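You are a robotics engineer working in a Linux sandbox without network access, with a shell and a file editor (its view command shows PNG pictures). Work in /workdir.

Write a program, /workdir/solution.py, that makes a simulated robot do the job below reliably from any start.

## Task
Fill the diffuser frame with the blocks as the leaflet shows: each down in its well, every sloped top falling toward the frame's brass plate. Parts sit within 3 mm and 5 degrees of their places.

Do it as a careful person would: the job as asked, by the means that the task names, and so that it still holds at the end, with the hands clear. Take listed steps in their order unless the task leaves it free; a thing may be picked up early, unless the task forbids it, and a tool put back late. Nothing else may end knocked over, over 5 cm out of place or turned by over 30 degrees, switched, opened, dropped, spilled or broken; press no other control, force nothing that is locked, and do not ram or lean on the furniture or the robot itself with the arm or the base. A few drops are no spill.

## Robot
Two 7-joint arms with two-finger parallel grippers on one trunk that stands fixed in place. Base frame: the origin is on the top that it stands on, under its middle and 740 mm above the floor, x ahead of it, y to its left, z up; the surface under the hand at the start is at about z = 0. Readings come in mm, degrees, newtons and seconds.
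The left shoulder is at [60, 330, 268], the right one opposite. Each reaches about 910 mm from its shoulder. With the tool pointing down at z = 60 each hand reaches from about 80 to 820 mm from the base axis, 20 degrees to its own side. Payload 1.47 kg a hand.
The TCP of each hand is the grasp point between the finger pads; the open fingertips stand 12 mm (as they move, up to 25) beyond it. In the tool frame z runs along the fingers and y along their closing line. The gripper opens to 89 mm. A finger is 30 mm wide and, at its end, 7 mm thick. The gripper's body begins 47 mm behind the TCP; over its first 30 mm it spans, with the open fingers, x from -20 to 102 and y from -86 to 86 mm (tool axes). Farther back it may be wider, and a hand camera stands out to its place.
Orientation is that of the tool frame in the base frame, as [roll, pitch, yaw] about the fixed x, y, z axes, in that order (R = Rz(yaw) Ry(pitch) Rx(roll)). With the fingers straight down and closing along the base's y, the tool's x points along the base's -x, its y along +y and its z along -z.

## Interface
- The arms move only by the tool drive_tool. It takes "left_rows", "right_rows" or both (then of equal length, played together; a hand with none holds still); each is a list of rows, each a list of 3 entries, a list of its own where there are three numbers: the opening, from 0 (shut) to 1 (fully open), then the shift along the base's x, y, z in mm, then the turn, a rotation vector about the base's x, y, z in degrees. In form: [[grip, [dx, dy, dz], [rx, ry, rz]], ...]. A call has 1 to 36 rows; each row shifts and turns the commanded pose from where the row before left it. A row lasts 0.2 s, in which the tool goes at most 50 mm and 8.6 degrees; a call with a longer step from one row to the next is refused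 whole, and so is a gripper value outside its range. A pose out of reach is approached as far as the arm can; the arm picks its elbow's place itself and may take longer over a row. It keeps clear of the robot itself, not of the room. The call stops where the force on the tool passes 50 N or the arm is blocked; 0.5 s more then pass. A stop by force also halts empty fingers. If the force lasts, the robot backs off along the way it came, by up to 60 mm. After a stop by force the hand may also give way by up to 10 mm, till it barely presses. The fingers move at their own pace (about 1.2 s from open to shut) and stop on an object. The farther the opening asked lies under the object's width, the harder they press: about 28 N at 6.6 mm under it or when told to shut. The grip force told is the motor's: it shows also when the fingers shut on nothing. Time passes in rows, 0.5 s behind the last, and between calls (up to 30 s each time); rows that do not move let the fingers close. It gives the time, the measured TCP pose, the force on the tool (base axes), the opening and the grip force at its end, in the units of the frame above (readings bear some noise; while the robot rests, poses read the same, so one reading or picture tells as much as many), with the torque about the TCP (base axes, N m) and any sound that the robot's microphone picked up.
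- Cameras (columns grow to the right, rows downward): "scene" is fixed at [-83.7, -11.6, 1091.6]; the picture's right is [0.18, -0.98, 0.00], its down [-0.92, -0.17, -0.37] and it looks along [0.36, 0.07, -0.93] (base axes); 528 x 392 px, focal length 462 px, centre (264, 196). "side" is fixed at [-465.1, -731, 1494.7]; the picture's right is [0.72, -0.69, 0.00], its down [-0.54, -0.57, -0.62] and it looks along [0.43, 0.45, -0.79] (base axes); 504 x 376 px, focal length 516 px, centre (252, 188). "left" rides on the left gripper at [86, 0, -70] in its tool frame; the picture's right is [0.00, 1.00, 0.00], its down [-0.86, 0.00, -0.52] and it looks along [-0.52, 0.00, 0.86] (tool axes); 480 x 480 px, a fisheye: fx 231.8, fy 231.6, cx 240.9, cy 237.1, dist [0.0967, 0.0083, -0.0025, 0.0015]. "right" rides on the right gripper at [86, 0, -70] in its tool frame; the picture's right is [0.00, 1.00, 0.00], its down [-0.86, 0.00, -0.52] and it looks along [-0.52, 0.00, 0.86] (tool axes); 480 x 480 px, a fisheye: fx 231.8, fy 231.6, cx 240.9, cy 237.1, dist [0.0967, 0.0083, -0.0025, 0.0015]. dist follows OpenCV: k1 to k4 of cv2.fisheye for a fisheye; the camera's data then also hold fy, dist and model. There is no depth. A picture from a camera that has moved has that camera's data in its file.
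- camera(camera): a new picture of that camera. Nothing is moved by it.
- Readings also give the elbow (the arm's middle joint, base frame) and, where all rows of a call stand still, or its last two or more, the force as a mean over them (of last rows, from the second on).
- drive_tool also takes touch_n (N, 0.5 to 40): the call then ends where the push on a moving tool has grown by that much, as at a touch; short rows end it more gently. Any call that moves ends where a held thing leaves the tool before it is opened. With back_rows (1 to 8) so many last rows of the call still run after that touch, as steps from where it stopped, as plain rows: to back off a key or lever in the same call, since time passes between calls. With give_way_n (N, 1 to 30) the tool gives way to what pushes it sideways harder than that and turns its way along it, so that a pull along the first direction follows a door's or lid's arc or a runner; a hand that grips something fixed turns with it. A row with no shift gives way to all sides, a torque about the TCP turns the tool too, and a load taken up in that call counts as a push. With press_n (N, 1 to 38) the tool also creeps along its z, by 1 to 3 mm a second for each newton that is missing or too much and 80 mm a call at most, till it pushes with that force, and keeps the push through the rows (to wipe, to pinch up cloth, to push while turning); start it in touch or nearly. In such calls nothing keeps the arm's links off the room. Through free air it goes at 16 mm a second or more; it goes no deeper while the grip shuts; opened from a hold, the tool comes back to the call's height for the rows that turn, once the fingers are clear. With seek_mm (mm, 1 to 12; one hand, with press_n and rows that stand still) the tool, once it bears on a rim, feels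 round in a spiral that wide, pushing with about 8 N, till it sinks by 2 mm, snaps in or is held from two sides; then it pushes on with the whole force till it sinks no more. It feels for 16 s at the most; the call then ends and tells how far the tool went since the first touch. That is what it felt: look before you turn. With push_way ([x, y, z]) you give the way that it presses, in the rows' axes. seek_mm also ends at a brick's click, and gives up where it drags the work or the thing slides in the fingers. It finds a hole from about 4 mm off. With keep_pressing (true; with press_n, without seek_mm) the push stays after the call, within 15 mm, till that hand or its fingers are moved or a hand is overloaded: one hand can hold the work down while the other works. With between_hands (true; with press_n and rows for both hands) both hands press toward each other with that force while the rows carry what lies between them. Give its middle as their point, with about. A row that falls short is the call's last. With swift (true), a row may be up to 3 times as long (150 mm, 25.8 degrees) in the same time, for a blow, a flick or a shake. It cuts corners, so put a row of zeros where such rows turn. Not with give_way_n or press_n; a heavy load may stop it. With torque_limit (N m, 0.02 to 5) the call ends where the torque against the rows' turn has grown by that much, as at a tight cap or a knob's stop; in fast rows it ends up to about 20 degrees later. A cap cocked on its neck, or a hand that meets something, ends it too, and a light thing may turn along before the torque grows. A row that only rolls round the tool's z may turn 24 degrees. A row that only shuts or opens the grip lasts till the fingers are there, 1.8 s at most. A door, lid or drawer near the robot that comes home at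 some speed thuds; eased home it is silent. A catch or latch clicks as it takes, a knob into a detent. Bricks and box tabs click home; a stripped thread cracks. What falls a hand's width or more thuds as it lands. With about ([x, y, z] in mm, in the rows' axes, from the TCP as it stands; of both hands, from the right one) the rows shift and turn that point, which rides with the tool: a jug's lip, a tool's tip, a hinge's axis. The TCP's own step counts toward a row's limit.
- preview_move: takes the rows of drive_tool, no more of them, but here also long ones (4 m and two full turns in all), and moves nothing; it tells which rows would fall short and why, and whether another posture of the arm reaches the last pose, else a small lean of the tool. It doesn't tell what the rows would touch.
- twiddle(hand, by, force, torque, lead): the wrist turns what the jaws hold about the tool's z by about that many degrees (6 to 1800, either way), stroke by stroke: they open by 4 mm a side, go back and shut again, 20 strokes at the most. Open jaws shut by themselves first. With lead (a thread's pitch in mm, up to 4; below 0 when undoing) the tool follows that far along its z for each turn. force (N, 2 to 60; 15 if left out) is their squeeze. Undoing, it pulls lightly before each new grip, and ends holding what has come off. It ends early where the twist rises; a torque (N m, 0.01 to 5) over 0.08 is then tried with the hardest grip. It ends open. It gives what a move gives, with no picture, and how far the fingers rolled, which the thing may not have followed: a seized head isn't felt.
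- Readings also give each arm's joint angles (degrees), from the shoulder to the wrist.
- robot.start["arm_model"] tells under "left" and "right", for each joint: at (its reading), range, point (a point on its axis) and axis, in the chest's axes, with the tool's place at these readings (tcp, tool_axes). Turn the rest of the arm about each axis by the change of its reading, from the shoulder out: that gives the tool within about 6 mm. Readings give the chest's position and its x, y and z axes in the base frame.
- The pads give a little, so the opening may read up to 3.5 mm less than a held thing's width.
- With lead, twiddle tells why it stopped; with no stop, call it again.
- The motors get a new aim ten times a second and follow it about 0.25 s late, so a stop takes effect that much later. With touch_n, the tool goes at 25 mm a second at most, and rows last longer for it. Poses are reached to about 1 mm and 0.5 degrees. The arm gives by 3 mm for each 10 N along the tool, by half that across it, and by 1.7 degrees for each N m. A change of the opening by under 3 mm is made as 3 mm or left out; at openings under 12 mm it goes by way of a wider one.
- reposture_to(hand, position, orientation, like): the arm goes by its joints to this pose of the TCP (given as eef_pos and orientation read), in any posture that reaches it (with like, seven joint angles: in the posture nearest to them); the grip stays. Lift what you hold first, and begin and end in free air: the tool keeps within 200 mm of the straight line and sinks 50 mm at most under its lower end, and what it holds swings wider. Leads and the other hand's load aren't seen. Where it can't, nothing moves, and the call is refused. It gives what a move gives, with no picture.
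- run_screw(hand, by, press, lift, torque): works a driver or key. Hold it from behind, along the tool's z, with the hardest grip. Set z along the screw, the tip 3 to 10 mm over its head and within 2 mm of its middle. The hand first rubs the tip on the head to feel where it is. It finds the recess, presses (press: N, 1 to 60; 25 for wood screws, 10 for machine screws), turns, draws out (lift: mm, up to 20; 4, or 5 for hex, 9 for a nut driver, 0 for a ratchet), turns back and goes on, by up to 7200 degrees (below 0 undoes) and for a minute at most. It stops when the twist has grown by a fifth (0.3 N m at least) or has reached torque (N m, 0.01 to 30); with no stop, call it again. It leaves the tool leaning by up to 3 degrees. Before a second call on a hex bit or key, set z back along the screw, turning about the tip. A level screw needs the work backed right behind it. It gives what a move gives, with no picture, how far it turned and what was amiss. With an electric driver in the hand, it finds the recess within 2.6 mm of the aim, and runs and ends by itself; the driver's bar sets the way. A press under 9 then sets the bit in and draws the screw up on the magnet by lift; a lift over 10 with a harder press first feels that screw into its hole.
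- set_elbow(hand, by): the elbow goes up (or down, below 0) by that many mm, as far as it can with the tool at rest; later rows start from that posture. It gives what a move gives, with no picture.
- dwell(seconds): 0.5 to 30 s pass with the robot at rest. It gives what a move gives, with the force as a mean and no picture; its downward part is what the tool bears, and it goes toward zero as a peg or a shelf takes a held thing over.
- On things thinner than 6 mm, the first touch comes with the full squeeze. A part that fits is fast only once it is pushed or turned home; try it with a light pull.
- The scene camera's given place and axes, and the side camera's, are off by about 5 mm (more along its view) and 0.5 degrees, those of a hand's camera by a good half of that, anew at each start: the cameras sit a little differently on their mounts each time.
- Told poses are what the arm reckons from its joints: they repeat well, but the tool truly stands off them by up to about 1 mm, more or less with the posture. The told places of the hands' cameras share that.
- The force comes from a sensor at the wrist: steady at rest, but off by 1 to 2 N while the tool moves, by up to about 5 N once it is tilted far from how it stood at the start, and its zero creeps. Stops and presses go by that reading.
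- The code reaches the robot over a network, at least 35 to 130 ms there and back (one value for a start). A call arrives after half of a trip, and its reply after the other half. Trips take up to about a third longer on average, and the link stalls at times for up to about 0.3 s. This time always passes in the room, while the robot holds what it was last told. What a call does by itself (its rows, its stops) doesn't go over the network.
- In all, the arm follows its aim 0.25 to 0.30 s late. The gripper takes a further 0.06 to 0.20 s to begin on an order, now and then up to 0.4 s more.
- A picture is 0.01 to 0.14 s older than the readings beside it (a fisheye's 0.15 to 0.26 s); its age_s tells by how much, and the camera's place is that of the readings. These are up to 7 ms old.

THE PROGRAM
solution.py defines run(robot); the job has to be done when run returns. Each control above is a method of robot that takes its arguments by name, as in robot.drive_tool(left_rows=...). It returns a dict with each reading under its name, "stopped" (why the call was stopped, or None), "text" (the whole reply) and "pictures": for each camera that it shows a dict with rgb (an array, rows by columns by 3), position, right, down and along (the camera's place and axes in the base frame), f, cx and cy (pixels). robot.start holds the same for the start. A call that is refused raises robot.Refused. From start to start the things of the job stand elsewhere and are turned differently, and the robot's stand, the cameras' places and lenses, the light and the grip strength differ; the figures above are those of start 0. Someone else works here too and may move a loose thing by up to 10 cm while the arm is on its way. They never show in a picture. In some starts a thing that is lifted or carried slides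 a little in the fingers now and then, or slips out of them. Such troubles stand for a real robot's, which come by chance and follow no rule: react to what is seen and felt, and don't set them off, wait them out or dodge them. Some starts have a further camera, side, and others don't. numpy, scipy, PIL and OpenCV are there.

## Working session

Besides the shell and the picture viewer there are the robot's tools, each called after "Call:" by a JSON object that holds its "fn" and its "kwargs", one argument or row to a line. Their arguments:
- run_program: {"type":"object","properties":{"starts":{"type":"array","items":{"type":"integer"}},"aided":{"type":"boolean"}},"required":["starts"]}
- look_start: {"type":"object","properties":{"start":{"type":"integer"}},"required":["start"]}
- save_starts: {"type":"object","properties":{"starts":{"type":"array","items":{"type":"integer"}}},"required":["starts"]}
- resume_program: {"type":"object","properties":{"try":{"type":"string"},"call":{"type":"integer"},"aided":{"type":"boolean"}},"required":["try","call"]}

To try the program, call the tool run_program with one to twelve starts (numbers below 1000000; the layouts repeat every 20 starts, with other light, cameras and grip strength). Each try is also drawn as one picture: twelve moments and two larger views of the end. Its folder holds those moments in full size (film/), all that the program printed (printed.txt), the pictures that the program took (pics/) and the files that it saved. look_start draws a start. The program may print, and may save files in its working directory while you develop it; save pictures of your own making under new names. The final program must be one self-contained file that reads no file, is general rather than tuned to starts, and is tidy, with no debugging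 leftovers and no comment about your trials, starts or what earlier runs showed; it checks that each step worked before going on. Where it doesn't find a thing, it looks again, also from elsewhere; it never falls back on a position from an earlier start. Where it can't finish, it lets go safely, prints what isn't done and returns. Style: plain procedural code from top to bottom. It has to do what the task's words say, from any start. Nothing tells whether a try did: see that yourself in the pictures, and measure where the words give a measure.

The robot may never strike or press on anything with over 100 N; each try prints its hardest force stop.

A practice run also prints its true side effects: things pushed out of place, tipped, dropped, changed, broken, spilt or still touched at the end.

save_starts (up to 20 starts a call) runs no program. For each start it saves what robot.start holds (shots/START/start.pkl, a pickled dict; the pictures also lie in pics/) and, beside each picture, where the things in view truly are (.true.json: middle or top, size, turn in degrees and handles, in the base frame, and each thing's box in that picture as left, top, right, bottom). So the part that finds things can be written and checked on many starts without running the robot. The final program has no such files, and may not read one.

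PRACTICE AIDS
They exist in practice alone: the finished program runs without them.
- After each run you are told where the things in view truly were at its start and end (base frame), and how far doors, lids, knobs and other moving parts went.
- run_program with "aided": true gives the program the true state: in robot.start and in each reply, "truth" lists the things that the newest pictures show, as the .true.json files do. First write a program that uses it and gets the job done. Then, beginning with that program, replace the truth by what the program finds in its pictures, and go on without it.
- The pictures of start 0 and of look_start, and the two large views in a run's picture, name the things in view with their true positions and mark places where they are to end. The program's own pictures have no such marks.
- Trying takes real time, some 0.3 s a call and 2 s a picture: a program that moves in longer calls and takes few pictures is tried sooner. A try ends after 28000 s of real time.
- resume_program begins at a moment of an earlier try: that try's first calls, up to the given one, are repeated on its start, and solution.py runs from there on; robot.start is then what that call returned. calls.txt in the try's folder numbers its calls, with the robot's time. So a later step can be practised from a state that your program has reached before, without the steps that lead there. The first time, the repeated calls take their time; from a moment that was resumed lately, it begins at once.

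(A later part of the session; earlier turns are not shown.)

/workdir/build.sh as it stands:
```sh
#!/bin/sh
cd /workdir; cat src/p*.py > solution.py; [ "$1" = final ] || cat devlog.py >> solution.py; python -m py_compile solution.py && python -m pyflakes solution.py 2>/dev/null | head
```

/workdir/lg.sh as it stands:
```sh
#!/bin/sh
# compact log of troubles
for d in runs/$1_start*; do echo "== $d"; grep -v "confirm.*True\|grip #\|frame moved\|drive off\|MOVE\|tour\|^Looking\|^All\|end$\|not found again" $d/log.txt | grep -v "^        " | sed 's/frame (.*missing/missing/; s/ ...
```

```bash
cd /workdir && cat src/p3_views.py
```

```text
# ---------------------------------------------------------------- pictures

LENS_REACH, PALM_EDGE = 1.17, 0.58      # where a hand camera's picture ends, in focal lengths


def eye(view):
    """The camera's pose, corrected by what has been learned about its mount."""
    return view["told"] @ mounts.get(view["camera"], np.eye(4))


def project(view, points):
    camera = eye(view)
    local = (points - camera[:3, 3]) @ camera[:3, :3]
    radius = np.hypot(local[..., 0], local[..., 1]) + 1e-9
    angle = np.minimum(np.arctan2(radius, local[..., 2]), 1.45)
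    if view["dist"] is None:
        bent = np.tan(angle)
    else:
        bent = angle * np.polyval(np.append(view["dist"][::-1], 1), angle * angle)
    return view["centre"] + view["focal"] * local[..., :2] * (bent / radius)[..., None]


def sample(image, pixels):
    """The image's values at the pixels; zero outside it."""
    shape = pixels.shape[:-1]
    count = int(np.prod(shape))
    where = np.zeros((count // 1024 + 1, 1024, 2), np.float32)
    where.reshape(-1, 2)[:count] = pixels.reshape(-1, 2)
    values = cv2.remap(image, where, None, cv2.INTER_LINEAR)
    return values.reshape((-1,) + image.shape[2:])[:count].reshape(shape + image.shape[2:])


def robot_depth(view):
    """For each pixel, how far away it meets the robot; zero where the lens shows nothing."""
    camera = eye(view)
    spheres = np.vstack([POST] + [arm_spheres(hand, posture(hand)) for hand in HANDS])
    rays = spheres[:, :3] - camera[:3, 3]
    distance = length(rays)
    ahead = (distance > spheres[:, 3] + 25) & (rays @ camera[:3, 2] > 0.2 * distance - spheres[:, 3])
    order = np.flatnonzero(ahead)[np.argsort(-distance[ahead])]
    rays, distance = rays[order] / distance[order, None], distance[order]
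    spread = np.tan(np.arcsin((spheres[order, 3] + distance / 100) / distance))
    first = np.cross(rays, camera[:3, 0] + 0.01)
    first /= length(first)[:, None]
    around = np.radians(np.arange(0, 360, 30))[:, None, None]
    rims = rays + spread[:, None] * (np.cos(around) * first + np.sin(around) * np.cross(rays, first))
    depth = np.full(view["image"].shape[:2], 5000, np.float32)
    for outline, far in zip(project(view, camera[:3, 3] + rims).swapaxes(0, 1), distance):
        cv2.fillConvexPoly(depth, np.int32(np.round(outline)), far)
    if view["dist"] is not None:
        aside = (np.moveaxis(np.indices(depth.shape)[::-1], 0, -1) - view["centre"]) / view["focal"]
        depth[(length(aside) > LENS_REACH) | (aside[..., 1] > PALM_EDGE)] = 0
    depth[[0, 1, -2, -1]] = depth[:, [0, 1, -2, -1]] = 0
    return depth


def in_sight(view, points, shapes=()):
    """Which points are in the picture, and hidden neither by the robot nor by the solids."""
    origin = eye(view)[:3, 3]
    rays = points - origin
    seen = sample(view["depth"], np.round(project(view, points))) > length(rays)
    for shape in shapes:
        rate = rays[seen] @ shape["normals"].T + 1e-9
        part = (shape["offsets"] + 0.7 - shape["normals"] @ origin) / rate
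        enters, leaves = np.where(rate < 0, part, 0).max(-1), np.where(rate > 0, part, 9).min(-1)
        seen[seen] = (enters > leaves) | (enters > 1 - 3.5 / length(rays[seen]))
    return seen


def grid(*axes):
    return np.stack(np.meshgrid(*axes, indexing="ij"), -1)


def balance(view):
    """Takes the colour of the grey mat as the camera's neutral."""
    points = carry(world["mat"], grid(np.arange(-140, 141, 10), np.arange(-400, 401, 10), [0]).reshape(-1, 3))
    values = sample(view["image"], project(view, points[in_sight(view, points)])) + 1
    values = values[np.abs(np.diff(np.log(values / NEUTRAL))).max(1) < 0.13]
    if len(values) > 60:
        neutrals[view["camera"]] = np.median(values, 0)


def tint(view, values):
    """How much redder, yellower and lighter than the mat these colours are, as logarithms."""
    logs = np.log((values / neutrals.get(view["camera"], NEUTRAL) + 0.08) / 1.08).astype(np.float32)
    return logs[..., 0] - logs[..., 1], logs[..., 1] - logs[..., 2], logs[..., 1]


def evidence(view):
    """Per kind of surface, a map from -1 (surely not that) to 1 (surely that)."""
    red, yellow, light = tint(view, view["image"])
    warm = red + yellow
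    margins = {
        "white": [np.maximum((yellow - 0.065) / 0.03, (light - 0.4) / 0.1), (0.27 - yellow) / 0.04,
                  (0.035 - red + yellow) / 0.03, (light + 0.55) / 0.15],
        "yellow": [(yellow - 0.62) / 0.1, (0.22 + 0.3 * yellow - red) / 0.05],
        "red": [(red - 0.25 * yellow - 0.5) / 0.12],
        "blue": [(-0.13 - warm) / 0.08],
        "mat": [(0.17 - np.abs(warm)) / 0.06, (0.5 - light) / 0.1, (light + 0.8) / 0.2],
        "frame": [(red - 0.1) / 0.04, np.maximum(red - yellow + 0.02, -0.1 - 0.5 * light) / 0.05]}
    return {name: np.clip(np.min(parts, 0), -1, 1) for name, parts in margins.items()}


def make_view(camera, picture):
    told = pose(picture["position"])
    told[:3, :3] = Rotation.from_matrix(np.transpose([picture[k] for k in ("right", "down", "along")])).as_matrix()
    fisheye = picture.get("model") == "fisheye"
    view = {"camera": camera, "told": told, "dist": np.array(picture["dist"]) if fisheye else None,
            "focal": np.array([picture["f"], picture.get("fy", picture["f"])]),
            "centre": np.array([picture["cx"], picture["cy"]]),
            "image": cv2.GaussianBlur(picture["rgb"].astype(np.float32), (0, 0), 0.7)}
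    view["depth"] = robot_depth(view)
    if "mat" in world:
        balance(view)
    view["evidence"] = evidence(view)
    return view


def look(robot, camera):
    """A picture, taken once the arm has come to rest."""
    read(robot.dwell(seconds=0.5))
    return make_view(camera, read(robot.camera(camera=camera))["pictures"][camera])


# ---------------------------------------------------------------- fitting a body's edges to pictures

OFFSETS = np.arange(-9, 9.1, 0.5)       # pixels searched across an edge, from inside to outside


def edge_model(corners, spacing):
    """Points on a solid's edges, with the edges' directions and the normals of the faces that meet there."""
    normals = solid(corners)["normals"]
    points, directions, faces = [], [], []
    for axis in range(3):
        for start in np.flatnonzero(CORNER_BITS[:, axis] == 0):
            run = corners[start + (4, 2, 1)[axis]] - corners[start]
            count = int(length(run) / spacing)
            points += list(corners[start] + np.outer(np.linspace(0.5, count - 0.5, count) / count, run))
            directions += [run / length(run)] * count
            faces += [normals[[2 * k + CORNER_BITS[start, k] for k in range(3) if k != axis]]] * count
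    return {"points": np.array(points), "directions": np.array(directions), "faces": np.array(faces),
            "ridge": np.zeros(len(points), bool), "middle": corners.mean(0)}


def block_model(colour):
    """The edges are bevelled, so they show a little inside the block's full size."""
    return edge_model(block_corners(colour) + np.where(CORNER_BITS, (-0.1, -0.1, -0.9), (0.1, 0.1, 0.4)), 4.0)


def frame_model():
    """The rim's outer edges, and the ridges of the dividers, which stand higher than the rim."""
    model = edge_model(box_corners((-126.6, -81.5, 0), (126.6, 81.5, 23.3)), 5.0)
    for axis, (lines, wells) in enumerate(((ROWS, COLUMNS), (COLUMNS, ROWS))):
        along = np.add.outer(np.arange(wells) - (wells - 1) / 2, np.linspace(-0.33, 0.33, 6)).ravel()
        places = PITCH * grid(along, np.arange(lines + 1) - lines / 2).reshape(-1, 2)[:, ::1 - 2 * axis]
        count = len(places)
        ridges = {"points": np.c_[places, np.full(count, 26.9)], "ridge": np.ones(count, bool),
                  "directions": np.tile(np.eye(3)[axis], (count, 1)), "faces": np.tile([0, 0, 1], (count, 2, 1))}
        model.update({name: np.concatenate([model[name], part]) for name, part in ridges.items()})
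    return model


MODELS = {colour: block_model(colour) for colour in COLOURS}
MODELS.update(frame=frame_model(), mat=edge_model(MAT_CORNERS, 15.0))


def find_edges(view, kind, at, shapes):
    """Looks across each visible edge point of a body for steps in the picture. Returns the points,
    how many pixels a shift of theirs moves the edge, and the steps' offsets and strengths."""
    model, origin = MODELS[kind], eye(view)[:3, 3]
    points = carry(at, model["points"])
    toward = (origin - points) / length(origin - points)[:, None]
    facing = np.einsum("nfk,nk->nf", model["faces"] @ at[:3, :3].T, toward)
    outline = facing.min(1) < 0
    use = (facing.max(1) > 0.06) & (outline | (facing.min(1) > 0.12))
    use[use] = in_sight(view, points[use], shapes)
    if use.sum() < 4:
        return None
    points, outline = points[use], outline[use]
    pixels = project(view, points)
    rates = project(view, points[:, None] + np.eye(3)) - pixels[:, None]
    along = np.einsum("nk,nkp->np", model["directions"][use] @ at[:3, :3].T, rates)
    along /= length(along)[:, None] + 1e-9
    across = along[:, ::-1] * (1, -1)
    across *= np.sign(np.sum(across * (pixels - project(view, carry(at, model["middle"][None]))), 1))[:, None]
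    lines = pixels[:, None] + OFFSETS[:, None] * across[:, None]
    colours = np.mean([sample(view["image"], lines + aside * along[:, None]) for aside in (-1.3, 0, 1.3)], 0)
    light = colours.mean(-1)
    bright = np.maximum(-8 * ndimage.gaussian_filter1d(light, 1.8, order=2), 0)
    steps = np.where(model["ridge"][use, None], bright[:, 1:-1], length(colours[:, 2:] - colours[:, :-2]))
    steps /= light[:, 1:-1] + 25
    before, middle, after = steps[:, :-2], steps[:, 1:-1], steps[:, 2:]
    peak = (middle > before) & (middle >= after)
    offsets = OFFSETS[2:-2] + 0.25 * peak * (after - before) / np.maximum(2 * middle - before - after, 1e-6)
    strengths = peak * middle ** 2 / (middle ** 2 + 0.06 ** 2)
    # A true edge has the body's colour on its inner side; on its outer side only where it is a crease.
    own = (1 + sample(view["evidence"][kind], lines)) / 2
    inner, outer = own[:, np.maximum(np.arange(-2, len(OFFSETS) - 6), 0)], np.roll(own, -4, 1)[:, 2:-2]
    strengths *= (0.15 + 0.85 * inner) * np.where(outline[:, None], 1 - 0.6 * outer, 0.3 + 0.7 * outer)
    return points, np.einsum("nkp,np->nk", rates, across), offsets, strengths


def agreement(offsets, strengths, shifts, width):
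    return strengths * np.exp(-0.5 * ((offsets - shifts[:, None]) / width) ** 2)


def best_change(jacobian, offsets, strengths, drift, spread, widths):
    """The change of the unknowns that lays the edges on the steps, against a prior of that spread."""
    change = np.zeros(jacobian.shape[1])
    for width in widths:
        weights = agreement(offsets, strengths, jacobian @ change, width)
        total = weights.sum(1) + 1e-9
        trust = total / (total + 0.25) / (0.5 + width) ** 2
        change = np.linalg.solve((jacobian.T * trust) @ jacobian + np.diag(spread ** -2.0),
                                 jacobian.T @ (trust * (weights * offsets).sum(1) / total) - drift / spread ** 2)
    return change


def twist_rates(points, pulls, about):
    """Pixels of edge shift per mm along, and per degree about, the axes of a pose."""
    turning = np.radians(np.cross(points - about[:3, 3], pulls))
    return np.hstack([pulls @ about[:3, :3], turning @ about[:3, :3]])


def twisted(change):
    return pose(change[:3], np.radians(change[3:]))


WIDTHS = ((4, 4, 3, 3, 2.2, 2.2), (3, 2.2, 1.6, 1.6, 1.2, 1.2), (1.2, 0.9, 0.7, 0.7))


def fit(kind, start, views, spread, shapes=(), axes=None, riders=()):
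    """Moves a body, with the blocks that ride on it, from a first guess onto its edges in the views.
    The spread tells how far it may be off along and about the axes. Returns its pose, the mean
    agreement and the number of points seen."""
    about = np.eye(4) if axes is None else axes.copy()
    about[:3, 3] = carry(start, MODELS[kind]["middle"][None])[0]
    at, drift = start, np.zeros(6)
    for widths in WIDTHS:
        moved = [dict(rider, pose=at @ np.linalg.inv(start) @ rider["pose"]) for rider in riders]
        solids = [block_solid(rider) for rider in moved] + list(shapes)
        parts = [(rider["colour"], rider["pose"], solids[:k] + solids[k + 1:]) for k, rider in enumerate(moved)]
        found = [find_edges(view, *part) for view in views for part in parts + [(kind, at, solids)]]
        found = [edges for edges in found if edges]
        if not found:
            return start, 0.0, 0
        points, pulls, offsets, strengths = map(np.concatenate, zip(*found))
        jacobian = twist_rates(points, pulls, about)
        change = best_change(jacobian, offsets, strengths, drift, np.array(spread, float), widths)
        drift = drift + change
        at = about @ twisted(drift) @ np.linalg.inv(about) @ start
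    return at, agreement(offsets, strengths, jacobian @ change, 0.9).max(1).mean(), len(points)


def calibrate(views):
    """Learns how the hand cameras sit on their mounts, from the frame and the blocks that stand upright."""
    frame = {"colour": "frame", "pose": world["frame"]}
    bodies = [frame] + [block for block in world["blocks"] if tilt(block["pose"]) < 0.5]
    spread = np.array([3, 3, 3, 0.4, 0.4, 0.4] * 2 + [10, 10, 0.01, 0.01, 0.01, 5] * len(bodies))
    drift = np.zeros(len(spread))
    for index, hand in enumerate(HANDS):
        mount = mounts.get(hand, np.eye(4))
        drift[6 * index:6 * index + 6] = *mount[:3, 3], *np.degrees(turn_between(np.eye(4), mount))
    for widths in WIDTHS[1:] * 2 if mounts else ((6, 6, 5, 5, 4, 4),) + WIDTHS + WIDTHS[1:]:
        rows = []
        abouts = [pose(body["pose"][:3, 3]) for body in bodies]
        for index, body in enumerate(bodies):
            shapes = block_solids(body)
            for view in views:
                edges = find_edges(view, body["colour"], body["pose"], shapes)
                if edges:
                    points, pulls, offsets, strengths = edges
                    jacobian = np.zeros((len(points), len(bodies) + 2, 6))
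                    jacobian[:, HANDS.index(view["camera"])] = -twist_rates(points, pulls, eye(view))
                    jacobian[:, index + 2] = twist_rates(points, pulls, abouts[index])
                    rows.append((jacobian.reshape(len(points), -1), offsets, strengths))
        change = best_change(*map(np.concatenate, zip(*rows)), drift, spread, widths)
        drift += change
        for hand, part in zip(HANDS, drift.reshape(-1, 6)):
            mounts[hand] = twisted(part)
        for body, about, part in zip(bodies, abouts, change.reshape(-1, 6)[2:]):
            body["pose"] = about @ twisted(part) @ np.linalg.inv(about) @ body["pose"]
    world["frame"] = frame["pose"]
```

```bash
cd /workdir && cat src/p4_find.py
```

```text
# ---------------------------------------------------------------- finding things

CELL = 5.0                              # of the maps that are searched
RESTING = (6, 6, 0.01, 0.005, 0.005, 12)     # how far a first guess may be off, in mm and degrees
LOOSE = (6, 6, 6, 10, 10, 12)
CLOSE = (3, 3, 0.01, 0.005, 0.005, 5)


def hull(views, points, votes):
    """How well the views agree that the points lie inside a thing, from -1 to 1. The votes are one
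    map per view: above zero on the thing, below zero where it can't be, zero where it may be hidden."""
    total, weight = 0.0, 1.0
    for view, vote in zip(views, votes):
        pixels = project(view, points)
        seen = sample(view["depth"], pixels) > length(points - eye(view)[:3, 3])
        value = (sample(vote, pixels).T * seen.T).T
        value = np.where(value < 0, 2.5 * value, value)
        total, weight = total + value, weight + np.abs(value)
    return total / weight


def block_votes(view):
    own = np.dstack([view["evidence"][colour] for colour in COLOURS])
    votes = np.where((own < 0) & (own.max(-1, keepdims=True) > 0), 0, own)
    votes[view["depth"] < 4000, COLOURS.index("white")] = 0
    return votes.astype(np.float32)


def rectangle_means(chart, size, yaw):
    """For each cell of a map, the mean over a turned rectangle about it."""
    reach = int(np.hypot(*size) / 2 / CELL) + 1
    places = grid(*[CELL * np.arange(-reach, reach + 1)] * 2) @ turned("z", yaw)[:2, :2]
    kernel = np.clip((np.divide(size, 2) - np.abs(places)) / CELL + 0.5, 0, 1).prod(-1)
    return cv2.filter2D(chart.astype(np.float32), -1, kernel / kernel.sum(), borderType=cv2.BORDER_CONSTANT)


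def best_rectangles(chart, places, size, yaws, count, border=0):
    """The places and yaws at which a rectangle covers most of a map, and its border least: (score, pose)."""
    scores = np.array([rectangle_means(chart, size, yaw) for yaw in yaws])
    if border:
        outer = np.add(size, 2 * border)
        wide = np.array([rectangle_means(chart, outer, yaw) for yaw in yaws])
        scores = (scores - wide) * np.prod(outer) / (np.prod(outer) - np.prod(size)) / 2
    best = scores.max(0)
    peaks = np.argwhere(best == ndimage.maximum_filter(best, 7))
    peaks = sorted(map(tuple, peaks), key=lambda peak: -best[peak])[:count]
    return [(best[peak], pose(places[peak]) @ turned("z", yaws[scores[:, peak[0], peak[1]].argmax()]))
            for peak in peaks]


def desk_places():
    low, high = np.array(DESK)[:, :2] + world["mat"][:2, 3]
    return grid(np.arange(low[0], high[0], CELL), np.arange(low[1], high[1], CELL), [0.0])[:, :, 0]


def find_mat(views):
    """The grey mat on the wooden desk, or None."""
    places = grid(np.arange(-100, 900, CELL), np.arange(-750, 750, CELL), [MAT_SIZE[2]])[:, :, 0]
    votes = []
    for view in views:
        blocks = np.max([view["evidence"][colour] for colour in COLOURS], 0)
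        votes.append(np.where(blocks > 0.5, 0, np.maximum(view["evidence"]["mat"], -0.4)).astype(np.float32))
    score, mat = best_rectangles(hull(views, places, votes), places, MAT_SIZE[:2], np.arange(-20, 21, 2), 1, 30)[0]
    return mat if score > 0.12 else None


def read_leaflet(views):
    """Finds the leaflet by its panel "from above". Returns its pose and the wells' colours, if it can."""
    cells = grid(np.arange(COLUMNS) - 2.0, np.arange(ROWS) - 1.0).reshape(-1, 2)
    ring = np.array([(x, y) for x in (-2, -1.2, 1.2, 2) for y in (-1.6, 1.6)]
                    + [(x, y) for x in (-2.64, 2.64) for y in (-1, 0, 1)])
    paper = np.array([(x, -2.1) for x in (-2, -1, 1, 2)] + [(3.0, y) for y in (-1, 0, 1)])
    printed = PANEL_MIDDLE + PANEL_PITCH * np.vstack([cells, ring, paper])
    printed = carry(turned("x", LEAFLET_LEAN), np.c_[printed, np.zeros(len(printed))])
    pattern = np.repeat([0.3, -1, 1.3], [len(cells), len(ring), len(paper)])
    pattern = (pattern - pattern.mean()) / pattern.std()

    def match(leaflets):
        points, scores = carry(leaflets, printed), []
        for view in views:
            seen = in_sight(view, points)
            light = np.log(sample(view["image"], project(view, points)).max(-1) + 10)
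            light = seen * (light - (seen * light).sum(-1, keepdims=True) / (seen.sum(-1, keepdims=True) + 1e-9))
            scores.append((seen.mean(-1) > 0.75) * (light * pattern).mean(-1) / (light.std(-1) + 0.1))
        return np.array(scores)

    leaflet = behind_mat()
    for steps in ((np.arange(-300, 301, 5), np.arange(-40, 121, 5), np.arange(-12, 13, 6)),
                  (np.arange(-6, 7, 1.5), np.arange(-15, 16, 1.5), np.arange(-6, 7, 1.5))):
        offsets = grid(*steps).reshape(-1, 3)
        leaflets = leaflet @ pose(offsets * (1, 1, 0), np.radians(offsets * (0, 0, 1)))
        scores = match(leaflets)
        best = (np.maximum(scores, 0) ** 4).sum(0).argmax()
        leaflet = leaflets[best]
    points = carry(leaflet, printed[:len(cells)])
    inks = np.array([(0.1, 0.2), (0.4, 0.95), (0.85, 0.15), (-0.15, -0.3)])
    votes = np.zeros((len(cells), len(inks)))
    for view in itertools.compress(views, scores[:, best] > 0.55):
        tints = np.transpose(tint(view, sample(view["image"], project(view, points)))[:2])
        votes += in_sight(view, points)[:, None] * np.maximum(0.35 - length(tints[:, None] - inks), 0)
    colours = [COLOURS[vote.argmax()] if vote.any() else None for vote in votes]
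    if any(colours.count(colour) != COUNT[colour] for colour in COLOURS):
        return {}
    return {"leaflet": leaflet, "plan": dict(zip(map(tuple, cells), colours))}


def seated_blocks():
    return [block for block in world["blocks"] if block["well"]]


def loose_blocks():
    return [block for block in world["blocks"] if not block["well"]]


def fit_frame(guess, views):
    """Fits the frame together with the seated blocks. Returns the agreement, how much lighter than
    the opposite rim the plate's place shows, and the pose."""
    guess = raised(guess, MAT_SIZE[2] - guess[2, 3])
    riders = [dict(block, pose=guess @ np.linalg.inv(world["frame"]) @ block["pose"]) for block in seated_blocks()]
    frame, score, _ = fit("frame", guess, views, RESTING, riders=riders)
    shapes = [block_solid(rider) for rider in riders]
    shine = []
    for side in (frame, frame @ turned("z", 180)):
        points = carry(side, grid(np.arange(-28, 29, 4), [-78, -75, -72], [24]).reshape(-1, 3))
        colours = [sample(view["image"], project(view, points[in_sight(view, points, shapes)])) for view in views]
        shine.append(np.median(np.concatenate([tint(*pair)[2] for pair in zip(views, colours)] + [[0.0]])))
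    return score, shine[0] - shine[1], frame


def find_frame(views):
    """The frame, where it was last seen or else anywhere on the desk, or None."""
    if "frame" in world:
        score, _, frame = fit_frame(world["frame"], views)
        if score > 0.33:
            return frame
    places = desk_places()
    votes = []
    for view in views:
        blocks = np.max([view["evidence"][colour] for colour in COLOURS], 0)
        votes.append(np.where(blocks > 0, 0.3, view["evidence"]["frame"]).astype(np.float32))
    chart = hull(views, places + (0, 0, MAT_SIZE[2] + 18), votes)
    fits = [fit_frame(guess @ turned("z", way), views) for way in (0, 180)
            for _, guess in best_rectangles(chart, places, FRAME_SIZE[:2], np.arange(0, 180, 3), 2, 20)]
    fits = [(score, frame) for score, shine, frame in fits if score > 0.25 and shine > 0.2]
    return max(fits, key=lambda pair: pair[0])[1] if fits else None


def inside_by(at, size, points):
    """How far points lie within a rectangle about a pose, seen from above."""
    return (size[:2] / 2 - np.abs(carry(np.linalg.inv(at), points)[..., :2])).min(-1)


def ground(point, upright):
    """The height at which a block comes to rest about a point."""
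    if inside_by(world["frame"], FRAME_SIZE, point[None])[0] > 0:
        return world["frame"][2, 3] + (WELL_FLOOR if upright else FRAME_SIZE[2])
    return MAT_SIZE[2] * (inside_by(world["mat"], MAT_SIZE, point[None])[0] > 0)


def well_pose(well):
    return world["frame"] @ pose((PITCH * well[0], PITCH * well[1], WELL_FLOOR))


def middle(block):
    return carry(block["pose"], MODELS[block["colour"]]["middle"][None])[0]


def centred(colour, at):
    """The pose of a block whose middle has that pose."""
    return at @ pose((0, 0, -HEIGHT[colour] / 2))


def laid_down(colour, at):
    """The nearest pose in which the block rests on a face."""
    normals = block_solid({"colour": colour, "pose": at})["normals"]
    lowest = normals[normals[:, 2].argmin()]
    axis = np.cross(lowest, (0, 0, -1))
    about = pose(middle({"colour": colour, "pose": at}))
    at = about @ pose(turn=axis * np.arccos(min(-lowest[2], 1)) / (length(axis) + 1e-9)) @ np.linalg.inv(about) @ at
    return raised(at, ground(about[:3, 3], tilt(at) < 1) - carry(at, block_corners(colour))[:, 2].min())


def lookalikes(colour, at):
    """The poses in which a block fills nearly the same space, with its sloped top turned otherwise."""
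    ends = [turned("x", 0), turned("x", 180)]
    if colour == "white":
        ends += [turned(axis, way) for axis in "xy" for way in (90, -90)]
    centre = at @ pose((0, 0, HEIGHT[colour] / 2))
    return [centred(colour, centre @ end @ turned("z", roll)) for end in ends for roll in (0, 90, 180, 270)]


def best_fit(colour, guesses, views, spread, shapes, axes=None):
    """The best of the fits from these first guesses, as (score, pose)."""
    fits = [fit(colour, guess, views, spread, shapes, axes) for guess in guesses]
    return max(((score * count / (count + 8), at) for at, score, count in fits), key=lambda pair: pair[0])


def nearest_views(views, colour, at, shapes, count=5):
    points = carry(at, MODELS[colour]["points"][::4])
    worth = [in_sight(view, points, shapes).mean() / length(eye(view)[:3, 3] - points.mean(0)) for view in views]
    return [views[index] for index in np.argsort(worth)[::-1][:count]]


def fit_block(colour, guess, views, shapes):
    """Tries the ways in which a block may lie where the guess is, flat or leaning. Returns (score, pose)."""
    views = nearest_views(views, colour, guess, shapes)
    rough = fit(colour, laid_down(colour, guess), views, RESTING, shapes)[0]
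    flat = best_fit(colour, [laid_down(colour, at) for at in lookalikes(colour, rough)], views, RESTING, shapes)
    score, at = best_fit(colour, [guess, flat[1]], views, LOOSE, shapes)
    if score < 0.3 or (flat[0] > max(0.55, score - 0.1) and length(turn_between(flat[1], at)) < 0.06):
        return flat
    score, at = best_fit(colour, lookalikes(colour, at), views, LOOSE, shapes)
    if score - 0.08 < flat[0]:
        return flat
    level = laid_down(colour, at)
    return score - 0.08, level if length(turn_between(level, at)) < 0.04 and abs(level[2, 3] - at[2, 3]) < 5 else at


def resting_guesses(colour, levels, heights, places, count):
    standing = levels[:, :, heights < HEIGHT[colour] - 4].mean(2)
    sunk = levels[:, :, (heights > 40) & (heights < HEIGHT[colour] + 16)].mean(2)
    standing = np.where(inside_by(world["frame"], FRAME_SIZE, places) > 0, sunk, standing)
    found = best_rectangles(standing, places, (36, 36), np.arange(0, 90, 7.5), count)
    if colour != "white":
        lying = best_rectangles(levels[:, :, heights < 36].mean(2), places, (HEIGHT[colour] - 4, 36),
                                np.arange(0, 180, 6), count)
        found += [(score, at @ turned("y", 90)) for score, at in lying]
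    return [laid_down(colour, centred(colour, at)) for score, at in found if score > 0.12]


def leaning_guesses(colour, levels, heights, places, count):
    """Guesses for blocks that lean, or lie on something, about the thickest spots of the hull."""
    smooth = ndimage.gaussian_filter(levels, (10 / CELL, 10 / CELL, 1), mode="nearest")
    peaks = np.argwhere((smooth == ndimage.maximum_filter(smooth, 9)) & (smooth > 0.2))
    turns = pose(turn=Rotation.random(500, random_state=0).as_rotvec())
    inside = carry(turns, grid([-15, 15], [-15, 15], np.linspace(-1, 1, 5) * (HEIGHT[colour] / 2 - 7)).reshape(-1, 3))
    corner = np.append(places[0, 0, :2], heights[0])
    size = np.array([CELL, CELL, heights[1] - heights[0]])
    guesses = []
    for peak in sorted(map(tuple, peaks), key=lambda peak: -smooth[peak])[:count]:
        centres = np.tile(corner + size * peak, (len(turns), 1))
        for step in (16, 16, 8, 8, 4, 4, 2):
            tries = centres + step * np.vstack([np.zeros(3), np.eye(3), -np.eye(3)])[:, None]
            cells = (tries[:, :, None] + inside - corner) / size
            scores = ndimage.map_coordinates(levels, np.moveaxis(cells, -1, 0), order=1, cval=-0.5).mean(-1)
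            centres = tries[scores.argmax(0), np.arange(len(turns))]
        guesses.append([centred(colour, pose(centres[k]) @ turns[k]) for k in np.argsort(-scores.max(0))[:12]])
    return guesses


def overlaps(block):
    spheres = carry_spheres(block["pose"], block_spheres(block["colour"]))
    return solid_gaps(spheres, block_solids()) < -6 or solid_gaps(spheres, [leaflet_solid()]) < -16


def missing(colour):
    held = sum(bool(arm["load"]) and arm["load"]["colour"] == colour for arm in arms.values())
    return COUNT[colour] - held - sum(block["colour"] == colour for block in world["blocks"])


def find_blocks(views):
    """Adds to the known blocks those that are missing and show in the views."""
    places, heights = desk_places(), np.arange(4.0, 185, 10)
    points = places[:, :, None] + np.outer(heights, (0, 0, 1))
    levels = hull(views, points, [block_votes(view) for view in views])
    for resting, needed in ((True, 0.52), (True, 0.4), (False, 0.36)):
        for shape in scene_solids() + [leaflet_solid()]:
            near = np.all((places > shape["corners"].min(0) - 9)[..., :2] & (places < shape["corners"].max(0) + 9)[..., :2], -1)
            levels[near] = np.where(distance_to(shape, points[near])[..., None] < 2, -0.1, levels[near])
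        found = []
        for index, colour in enumerate(COLOURS):
            if not missing(colour):
                continue
            if resting:
                guesses = resting_guesses(colour, levels[:, :, 1:, index], heights[1:], places, missing(colour) + 2)
            else:
                groups = leaning_guesses(colour, levels[..., index], heights, places, missing(colour) + 1)
                guesses = [best_fit(colour, group, nearest_views(views, colour, group[0], scene_solids()),
                                    LOOSE, scene_solids())[1] for group in groups]
            found += [fit_block(colour, guess, views, scene_solids()) + (colour,) for guess in guesses]
        for score, at, colour in sorted(found, key=lambda entry: -entry[0]):
            block = {"colour": colour, "pose": at, "well": None}
            if score > needed and missing(colour) and not overlaps(block):
                world["blocks"].append(block)
```

```bash
cd /workdir && ./build.sh && tail -5 solution.py && ls runs | tail -5
```

```text
        _run(_R())
    finally:
        for s in _shots: s['pic'] = dict(s['pic'], rgb=cv2.imencode('.png', s['pic']['rgb'])[1])
        pickle.dump(_shots, open('shots.pkl', 'wb'))
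        _log('end')
017_start43
017_start44
017_start47
017_start48
017_start51
```

Call:
{"fn": "run_program", "kwargs": {
  "starts": [69,72,79,76,61,62,71,60],
  "aided": true
}}

```text
start 69: the program ran to its end; ended at 1059 s after 567 calls; force stops 0; side effects: none; picture: runs/018_start69/film.png
truly, at the start (base frame, mm): diffuser block middle [224.0, -93.0, 31.0], turned -94.0 degrees; diffuser block middle [319.0, 382.0, 44.0], turned 89.0 degrees; diffuser block middle [319.0, -178.0, 56.0], turned 6.0 degrees; diffuser block middle [319.0, 297.0, 31.0], turned -175.0 degrees; diffuser block middle [122.0, -2.0, 20.0], turned -118.0 degrees; diffuser block middle [431.0, -70.0, 44.0], turned -70.0 degrees; diffuser block middle [74.0, -207.0, 20.0], turned 6.0 degrees; diffuser block middle [224.0, 382.0, 31.0], turned -93.0 degrees; diffuser block middle [414.0, 382.0, 69.0], turned -6.0 degrees; diffuser block middle [414.0, -178.0, 56.0], turned -177.0 degrees; diffuser block middle [319.0, 467.0, 56.0], turned -94.0 degrees; diffuser block middle [224.0, 297.0, 31.0], turned -174.0 degrees; diffuser block middle [283.0, -351.0, 61.0], turned 167.0 degrees; diffuser block middle [168.0, 515.0, 44.0], turned 92.0 degrees; diffuser block middle [319.0, -93.0, 31.0], turned -180.0 degrees; diffuser leaflet middle [574.0, 102.0, 133.0], turned -90.0 degrees
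truly, at the end (base frame, mm): diffuser block middle [283.0, 57.0, 43.0], turned -90.0 degrees; diffuser block middle [328.0, 193.0, 56.0], turned -90.0 degrees; diffuser block middle [329.0, 12.0, 68.0], turned -90.0 degrees; diffuser block middle [283.0, 193.0, 43.0], turned -90.0 degrees; diffuser block middle [283.0, 12.0, 56.0], turned -90.0 degrees; diffuser block middle [374.0, 58.0, 56.0], turned -90.0 degrees; diffuser block middle [374.0, 103.0, 81.0], turned -89.0 degrees; diffuser block middle [328.0, 103.0, 43.0], turned -90.0 degrees; diffuser block middle [328.0, 148.0, 81.0], turned -90.0 degrees; diffuser block middle [283.0, 103.0, 68.0], turned -90.0 degrees; diffuser block middle [373.0, 193.0, 68.0], turned -90.0 degrees; diffuser block middle [373.0, 148.0, 43.0], turned -90.0 degrees; diffuser block middle [328.0, 58.0, 81.0], turned -90.0 degrees; diffuser block middle [284.0, 148.0, 56.0], turned -90.0 degrees; diffuser block middle [374.0, 13.0, 43.0], turned -90.0 degrees; diffuser frame middle [328.0, 102.0, 22.0], turned -90.0 degrees
All blocks are in their wells.

start 72: the program ran to its end; ended at 2121 s after 1148 calls; force stops 0; side effects: none; picture: runs/018_start72/film.png
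truly, at the start (base frame, mm): diffuser block middle [224.0, -143.0, 31.0], turned -94.0 degrees; diffuser block middle [192.0, 394.0, 44.0], turned 173.0 degrees; diffuser block middle [319.0, -228.0, 56.0], turned 6.0 degrees; diffuser block middle [319.0, 247.0, 31.0], turned -175.0 degrees; diffuser block middle [319.0, -313.0, 44.0], turned -90.0 degrees; diffuser block middle [420.0, -129.0, 44.0], turned -52.0 degrees; diffuser block middle [13.0, -227.0, 61.0], turned -139.0 degrees; diffuser block middle [224.0, 332.0, 31.0], turned -93.0 degrees; diffuser block middle [414.0, 332.0, 69.0], turned -6.0 degrees; diffuser block middle [104.0, -91.0, 20.0], turned 59.0 degrees; diffuser block middle [319.0, 417.0, 56.0], turned -94.0 degrees; diffuser block middle [224.0, 247.0, 31.0], turned -174.0 degrees; diffuser block middle [87.0, -147.0, 20.0], turned 38.0 degrees; diffuser block middle [195.0, 462.0, 44.0], turned -54.0 degrees; diffuser block middle [319.0, -143.0, 31.0], turned -180.0 degrees; diffuser leaflet middle [582.0, 45.0, 133.0], turned -90.0 degrees
truly, at the end (base frame, mm): diffuser block middle [283.0, 8.0, 43.0], turned -90.0 degrees; diffuser block middle [284.0, 97.0, 56.0], turned -90.0 degrees; diffuser block middle [329.0, -38.0, 68.0], turned -90.0 degrees; diffuser block middle [328.0, 52.0, 43.0], turned -90.0 degrees; diffuser block middle [283.0, -38.0, 56.0], turned -90.0 degrees; diffuser block middle [374.0, 7.0, 56.0], turned -90.0 degrees; diffuser block middle [329.0, 7.0, 81.0], turned -90.0 degrees; diffuser block middle [374.0, 98.0, 43.0], turned -90.0 degrees; diffuser block middle [329.0, 97.0, 81.0], turned -90.0 degrees; diffuser block middle [284.0, 52.0, 68.0], turned -90.0 degrees; diffuser block middle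 [375.0, 142.0, 68.0], turned -90.0 degrees; diffuser block middle [283.0, 142.0, 43.0], turned -90.0 degrees; diffuser block middle [375.0, 53.0, 81.0], turned -90.0 degrees; diffuser block middle [328.0, 143.0, 56.0], turned -90.0 degrees; diffuser block middle [374.0, -38.0, 43.0], turned -90.0 degrees
All blocks are in their wells.

start 79: the program ran to its end; ended at 1415 s after 782 calls; force stops 0; side effects: none; picture: runs/018_start79/film.png
truly, at the start (base frame, mm): diffuser block middle [274.0, -143.0, 31.0], turned -94.0 degrees; diffuser block middle [369.0, 332.0, 44.0], turned 89.0 degrees; diffuser block middle [369.0, -228.0, 56.0], turned 6.0 degrees; diffuser block middle [369.0, 247.0, 31.0], turned -175.0 degrees; diffuser block middle [369.0, -313.0, 44.0], turned -90.0 degrees; diffuser block middle [454.0, -117.0, 44.0], turned 79.0 degrees; diffuser block middle [241.0, -354.0, 69.0], turned 21.0 degrees; diffuser block middle [274.0, 332.0, 31.0], turned -93.0 degrees; diffuser block middle [464.0, 332.0, 69.0], turned -6.0 degrees; diffuser block middle [464.0, -228.0, 56.0], turned -177.0 degrees; diffuser block middle [369.0, 417.0, 56.0], turned -94.0 degrees; diffuser block middle [274.0, 247.0, 31.0], turned -174.0 degrees; diffuser block middle [143.0, -257.0, 61.0], turned 178.0 degrees; diffuser block middle [170.0, 430.0, 20.0], turned -82.0 degrees; diffuser block middle [369.0, -143.0, 31.0], turned -180.0 degrees; diffuser frame middle [379.0, 52.0, 22.0], turned -90.0 degrees
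truly, at the end (base frame, mm): diffuser block middle [334.0, 7.0, 43.0], turned -90.0 degrees; diffuser block middle [380.0, 142.0, 56.0], turned -90.0 degrees; diffuser block middle [379.0, -38.0, 68.0], turned -90.0 degrees; diffuser block middle [333.0, 142.0, 43.0], turned -90.0 degrees; diffuser block middle [334.0, -38.0, 56.0], turned -90.0 degrees; diffuser block middle [424.0, 6.0, 56.0], turned -90.0 degrees; diffuser block middle [424.0, 53.0, 81.0], turned -90.0 degrees; diffuser block middle [379.0, 52.0, 43.0], turned -90.0 degrees; diffuser block middle [379.0, 97.0, 81.0], turned -90.0 degrees; diffuser block middle [334.0, 52.0, 68.0], turned -90.0 degrees; diffuser block middle [424.0, 142.0, 68.0], turned -90.0 degrees; diffuser block middle [424.0, 97.0, 43.0], turned -90.0 degrees; diffuser block middle [379.0, 7.0, 81.0], turned -90.0 degrees; diffuser block middle [334.0, 97.0, 56.0], turned -90.0 degrees; diffuser block middle [424.0, -38.0, 43.0], turned -90.0 degrees
All blocks are in their wells.

start 76: the program ran to its end; ended at 1007 s after 541 calls; force stops 0; side effects: none; picture: runs/018_start76/film.png
truly, at the start (base frame, mm): diffuser block middle [224.0, -93.0, 31.0], turned -94.0 degrees; diffuser block middle [193.0, 578.0, 20.0], turned 12.0 degrees; diffuser block middle [319.0, -178.0, 56.0], turned 6.0 degrees; diffuser block middle [319.0, 297.0, 31.0], turned -175.0 degrees; diffuser block middle [319.0, -263.0, 44.0], turned -90.0 degrees; diffuser block middle [414.0, -93.0, 44.0], turned 2.0 degrees; diffuser block middle [175.0, -170.0, 69.0], turned -130.0 degrees; diffuser block middle [224.0, 382.0, 31.0], turned -93.0 degrees; diffuser block middle [414.0, 382.0, 69.0], turned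 -6.0 degrees; diffuser block middle [414.0, -178.0, 56.0], turned -177.0 degrees; diffuser block middle [319.0, 467.0, 56.0], turned -94.0 degrees; diffuser block middle [224.0, 297.0, 31.0], turned -174.0 degrees; diffuser block middle [187.0, -305.0, 69.0], turned 151.0 degrees; diffuser block middle [184.0, 454.0, 44.0], turned -24.0 degrees; diffuser block middle [319.0, -93.0, 31.0], turned -180.0 degrees; diffuser leaflet middle [574.0, 102.0, 133.0], turned -90.0 degrees
truly, at the end (base frame, mm): diffuser block middle [284.0, 57.0, 43.0], turned -90.0 degrees; diffuser block middle [284.0, 147.0, 56.0], turned -90.0 degrees; diffuser block middle [330.0, 12.0, 68.0], turned -90.0 degrees; diffuser block middle [284.0, 192.0, 43.0], turned -90.0 degrees; diffuser block middle [284.0, 12.0, 56.0], turned -90.0 degrees; diffuser block middle [375.0, 57.0, 56.0], turned -90.0 degrees; diffuser block middle [330.0, 57.0, 81.0], turned -90.0 degrees; diffuser block middle [329.0, 102.0, 43.0], turned -90.0 degrees; diffuser block middle [330.0, 147.0, 81.0], turned -90.0 degrees; diffuser block middle [284.0, 102.0, 68.0], turned -90.0 degrees; diffuser block middle [374.0, 192.0, 68.0], turned -90.0 degrees; diffuser block middle [375.0, 147.0, 43.0], turned -90.0 degrees; diffuser block middle [375.0, 102.0, 81.0], turned -90.0 degrees; diffuser block middle [330.0, 193.0, 56.0], turned -90.0 degrees; diffuser block middle [375.0, 11.0, 43.0], turned -90.0 degrees; diffuser frame middle [329.0, 102.0, 22.0], turned -90.0 degrees
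All blocks are in their wells.

start 61: the program ran to its end; ended at 1064 s after 593 calls; force stops 0; side effects: none; picture: runs/018_start61/film.png
truly, at the start (base frame, mm): diffuser block middle [224.0, -93.0, 31.0], turned -94.0 degrees; diffuser block middle [319.0, 382.0, 44.0], turned 89.0 degrees; diffuser block middle [319.0, -178.0, 56.0], turned 6.0 degrees; diffuser block middle [319.0, 297.0, 31.0], turned -175.0 degrees; diffuser block middle [319.0, -263.0, 44.0], turned -90.0 degrees; diffuser block middle [402.0, -73.0, 44.0], turned -51.0 degrees; diffuser block middle [76.0, -95.0, 61.0], turned 60.0 degrees; diffuser block middle [224.0, 382.0, 31.0], turned -93.0 degrees; diffuser block middle [414.0, 382.0, 69.0], turned -6.0 degrees; diffuser block middle [414.0, -178.0, 56.0], turned -177.0 degrees; diffuser block middle [319.0, 467.0, 56.0], turned -94.0 degrees; diffuser block middle [224.0, 297.0, 31.0], turned -174.0 degrees; diffuser block middle [88.0, -196.0, 61.0], turned -163.0 degrees; diffuser block middle [121.0, 446.0, 20.0], turned 37.0 degrees; diffuser block middle [319.0, -93.0, 31.0], turned -180.0 degrees; diffuser frame middle [329.0, 102.0, 22.0], turned -90.0 degrees
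truly, at the end (base frame, mm): diffuser block middle [283.0, 56.0, 43.0], turned -90.0 degrees; diffuser block middle [328.0, 192.0, 56.0], turned -90.0 degrees; diffuser block middle [329.0, 12.0, 68.0], turned -90.0 degrees; diffuser block middle [283.0, 192.0, 43.0], turned -90.0 degrees; diffuser block middle [283.0, 12.0, 56.0], turned -90.0 degrees; diffuser block middle [374.0, 57.0, 56.0], turned -89.0 degrees; diffuser block middle [329.0, 57.0, 81.0], turned -90.0 degrees; diffuser block middle [328.0, 102.0, 43.0], turned -90.0 degrees; diffuser block middle [329.0, 147.0, 81.0], turned -91.0 degrees; diffuser block middle [284.0, 103.0, 68.0], turned -90.0 degrees; diffuser block middle [374.0, 192.0, 68.0], turned -90.0 degrees; diffuser block middle [373.0, 147.0, 43.0], turned -90.0 degrees; diffuser block middle [374.0, 103.0, 81.0], turned -90.0 degrees; diffuser block middle [284.0, 148.0, 56.0], turned -90.0 degrees; diffuser block middle [375.0, 12.0, 43.0], turned -90.0 degrees; diffuser frame middle [328.0, 102.0, 22.0], turned -90.0 degrees
All blocks are in their wells.

start 62: the program ran to its end; ended at 962 s after 512 calls; force stops 0; side effects: none; picture: runs/018_start62/film.png
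truly, at the start (base frame, mm): diffuser block middle [274.0, -143.0, 31.0], turned -94.0 degrees; diffuser block middle [369.0, 332.0, 44.0], turned 89.0 degrees; diffuser block middle [369.0, -228.0, 56.0], turned 6.0 degrees; diffuser block middle [369.0, 247.0, 31.0], turned -175.0 degrees; diffuser block middle [369.0, -313.0, 44.0], turned -90.0 degrees; diffuser block middle [446.0, -124.0, 44.0], turned 146.0 degrees; diffuser block middle [110.0, -154.0, 20.0], turned -88.0 degrees; diffuser block middle [274.0, 332.0, 31.0], turned -93.0 degrees; diffuser block middle [464.0, 332.0, 69.0], turned -6.0 degrees; diffuser block middle [464.0, -228.0, 56.0], turned -177.0 degrees; diffuser block middle [369.0, 417.0, 56.0], turned -94.0 degrees; diffuser block middle [274.0, 247.0, 31.0], turned -174.0 degrees; diffuser block middle [253.0, -217.0, 69.0], turned 47.0 degrees; diffuser block middle [232.0, 423.0, 44.0], turned -109.0 degrees; diffuser block middle [369.0, -143.0, 31.0], turned -180.0 degrees; diffuser frame middle [378.0, 52.0, 22.0], turned -90.0 degrees
truly, at the end (base frame, mm): diffuser block middle [334.0, 6.0, 43.0], turned -90.0 degrees; diffuser block middle [379.0, 142.0, 56.0], turned -89.0 degrees; diffuser block middle [380.0, -38.0, 68.0], turned -90.0 degrees; diffuser block middle [333.0, 142.0, 43.0], turned -90.0 degrees; diffuser block middle [335.0, -38.0, 56.0], turned -90.0 degrees; diffuser block middle [424.0, 7.0, 56.0], turned -90.0 degrees; diffuser block middle [425.0, 52.0, 81.0], turned -90.0 degrees; diffuser block middle [379.0, 52.0, 43.0], turned -90.0 degrees; diffuser block middle [379.0, 97.0, 81.0], turned -90.0 degrees; diffuser block middle [334.0, 52.0, 68.0], turned -90.0 degrees; diffuser block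 middle [425.0, 142.0, 68.0], turned -90.0 degrees; diffuser block middle [424.0, 98.0, 43.0], turned -90.0 degrees; diffuser block middle [380.0, 7.0, 81.0], turned -90.0 degrees; diffuser block middle [334.0, 97.0, 56.0], turned -90.0 degrees; diffuser block middle [425.0, -38.0, 43.0], turned -90.0 degrees
All blocks are in their wells.

start 71: the program ran to its end; ended at 1048 s after 594 calls; force stops 0; side effects: none; picture: runs/018_start71/film.png
truly, at the start (base frame, mm): diffuser block middle [274.0, -243.0, 31.0], turned -94.0 degrees; diffuser block middle [369.0, 232.0, 44.0], turned 89.0 degrees; diffuser block middle [369.0, -328.0, 56.0], turned 6.0 degrees; diffuser block middle [369.0, 147.0, 31.0], turned -175.0 degrees; diffuser block middle [369.0, -413.0, 44.0], turned -90.0 degrees; diffuser block middle [476.0, -215.0, 44.0], turned -20.0 degrees; diffuser block middle [221.0, -345.0, 69.0], turned 17.0 degrees; diffuser block middle [274.0, 232.0, 31.0], turned -93.0 degrees; diffuser block middle [464.0, 232.0, 69.0], turned -6.0 degrees; diffuser block middle [464.0, -328.0, 56.0], turned -177.0 degrees; diffuser block middle [255.0, 361.0, 56.0], turned -118.0 degrees; diffuser block middle [274.0, 147.0, 31.0], turned -174.0 degrees; diffuser block middle [131.0, -487.0, 61.0], turned -26.0 degrees; diffuser block middle [150.0, 226.0, 20.0], turned 86.0 degrees; diffuser block middle [369.0, -243.0, 31.0], turned -180.0 degrees; diffuser frame middle [379.0, -48.0, 22.0], turned -90.0 degrees
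truly, at the end (base frame, mm): diffuser block middle [333.0, -93.0, 43.0], turned -90.0 degrees; diffuser block middle [378.0, 43.0, 56.0], turned -90.0 degrees; diffuser block middle [379.0, -138.0, 68.0], turned -90.0 degrees; diffuser block middle [333.0, 42.0, 43.0], turned -90.0 degrees; diffuser block middle [334.0, -138.0, 56.0], turned -90.0 degrees; diffuser block middle [425.0, -93.0, 56.0], turned -90.0 degrees; diffuser block middle [424.0, -47.0, 81.0], turned -90.0 degrees; diffuser block middle [378.0, -48.0, 43.0], turned -90.0 degrees; diffuser block middle [378.0, -3.0, 81.0], turned -90.0 degrees; diffuser block middle [333.0, -47.0, 68.0], turned -90.0 degrees; diffuser block middle [424.0, 43.0, 68.0], turned -90.0 degrees; diffuser block middle [423.0, -2.0, 43.0], turned -90.0 degrees; diffuser block middle [379.0, -94.0, 81.0], turned -90.0 degrees; diffuser block middle [333.0, -2.0, 56.0], turned -90.0 degrees; diffuser block middle [425.0, -138.0, 43.0], turned -90.0 degrees
All blocks are in their wells.

start 60: the program ran to its end; ended at 1049 s after 579 calls; force stops 0; side effects: none; picture: runs/018_start60/film.png
truly, at the start (base frame, mm): diffuser block middle [274.0, -93.0, 31.0], turned -94.0 degrees; diffuser block middle [369.0, 382.0, 44.0], turned 89.0 degrees; diffuser block middle [369.0, -178.0, 56.0], turned 6.0 degrees; diffuser block middle [369.0, 297.0, 31.0], turned -175.0 degrees; diffuser block middle [369.0, -263.0, 44.0], turned -90.0 degrees; diffuser block middle [464.0, -93.0, 44.0], turned 2.0 degrees; diffuser block middle [245.0, -308.0, 69.0], turned 31.0 degrees; diffuser block middle [274.0, 382.0, 31.0], turned -93.0 degrees; diffuser block middle [464.0, 382.0, 69.0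], turned -6.0 degrees; diffuser block middle [464.0, -178.0, 56.0], turned -177.0 degrees; diffuser block middle [369.0, 467.0, 56.0], turned -94.0 degrees; diffuser block middle [274.0, 297.0, 31.0], turned -174.0 degrees; diffuser block middle [137.0, -149.0, 20.0], turned 174.0 degrees; diffuser block middle [249.0, 577.0, 20.0], turned 6.0 degrees; diffuser block middle [369.0, -93.0, 31.0], turned -180.0 degrees; diffuser leaflet middle [624.0, 102.0, 133.0], turned -90.0 degrees
truly, at the end (base frame, mm): diffuser block middle [334.0, 57.0, 43.0], turned -89.0 degrees; diffuser block middle [379.0, 193.0, 56.0], turned -90.0 degrees; diffuser block middle [379.0, 12.0, 68.0], turned -89.0 degrees; diffuser block middle [334.0, 192.0, 43.0], turned -90.0 degrees; diffuser block middle [334.0, 12.0, 56.0], turned -90.0 degrees; diffuser block middle [425.0, 57.0, 56.0], turned -90.0 degrees; diffuser block middle [379.0, 57.0, 81.0], turned -90.0 degrees; diffuser block middle [379.0, 103.0, 43.0], turned -90.0 degrees; diffuser block middle [379.0, 147.0, 81.0], turned -90.0 degrees; diffuser block middle [334.0, 103.0, 68.0], turned -90.0 degrees; diffuser block middle [425.0, 193.0, 68.0], turned -90.0 degrees; diffuser block middle [424.0, 148.0, 43.0], turned -90.0 degrees; diffuser block middle [425.0, 103.0, 81.0], turned -90.0 degrees; diffuser block middle [334.0, 148.0, 56.0], turned -90.0 degrees; diffuser block middle [425.0, 12.0, 43.0], turned -90.0 degrees; diffuser frame middle [379.0, 102.0, 22.0], turned -90.0 degrees
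All blocks are in their wells.
```

```bash
cd /workdir && ./lg.sh 018 | grep -v "survey done.*missing \[0, 0, 0, 0\]" | grep -v REPOSTURE
```

```text
== runs/018_start60
== runs/018_start61
[ 797| 617] GET CLEAR left Trouble('the left hand stopped on its way up: stopped in row 5 (left hand): the held thing left the tool; ')
== runs/018_start62
== runs/018_start69
== runs/018_start71
[ 842| 666]    GONE #94 blue (131.2 -486.5 60.4) yaw -25.4 tilt 0.0  | true [131.0, -487.0, 61.0] yaw -26.0 tilt 0 err [0.2, 0.5, -0.6]
[ 842| 666] GET CLEAR right Trouble('the blue block or one near it is not where it was')
== runs/018_start72
[ 103| 138]    GONE #18 white (318.8 247.1 30.9) yaw -175.2 tilt 0.0  | true [381.0, 239.0, 31.0] yaw -178.0 tilt 0 err [-62.2, 8.1, -0.1]
[ 103| 138] GET CLEAR left Trouble('the white block or one near it is not where it was')
[ 187| 196] GET CLEAR left Trouble('the left arm stopped on its way:  the held thing left the tool; ')
[ 360| 312] GET CLEAR left Trouble('the left arm stopped on its way:  the held thing left the tool; ')
[ 889| 741] GET CLEAR right Trouble('the right arm stopped on its way:  the held thing left the tool; ')
[1068| 862] GET CLEAR left Trouble('the left arm stopped on its way:  the held thing left the tool; ')
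[1266| 991] GET CLEAR left Trouble('the left hand stopped on its way up: stopped in row 5 (left hand): the held thing left the tool; ')
[1614|1215] GET CLEAR right Trouble('the right arm stopped on its way:  the held thing left the tool; ')
== runs/018_start76
== runs/018_start79
[ 345| 289] GET CLEAR right Trouble('the right hand stopped on its way up: stopped in row 5 (right hand): the held thing left the tool; ')
[ 777| 655] GET CLEAR right Trouble('the right arm stopped on its way:  the held thing left the tool; ')
[1109| 862] GET CLEAR right Trouble('the right arm stopped on its way:  the held thing left the tool; ')
[1191| 909] GET CLEAR right Trouble('the right hand stopped on its way up: stopped in row 8 (right hand): the held thing left the tool; ')
```

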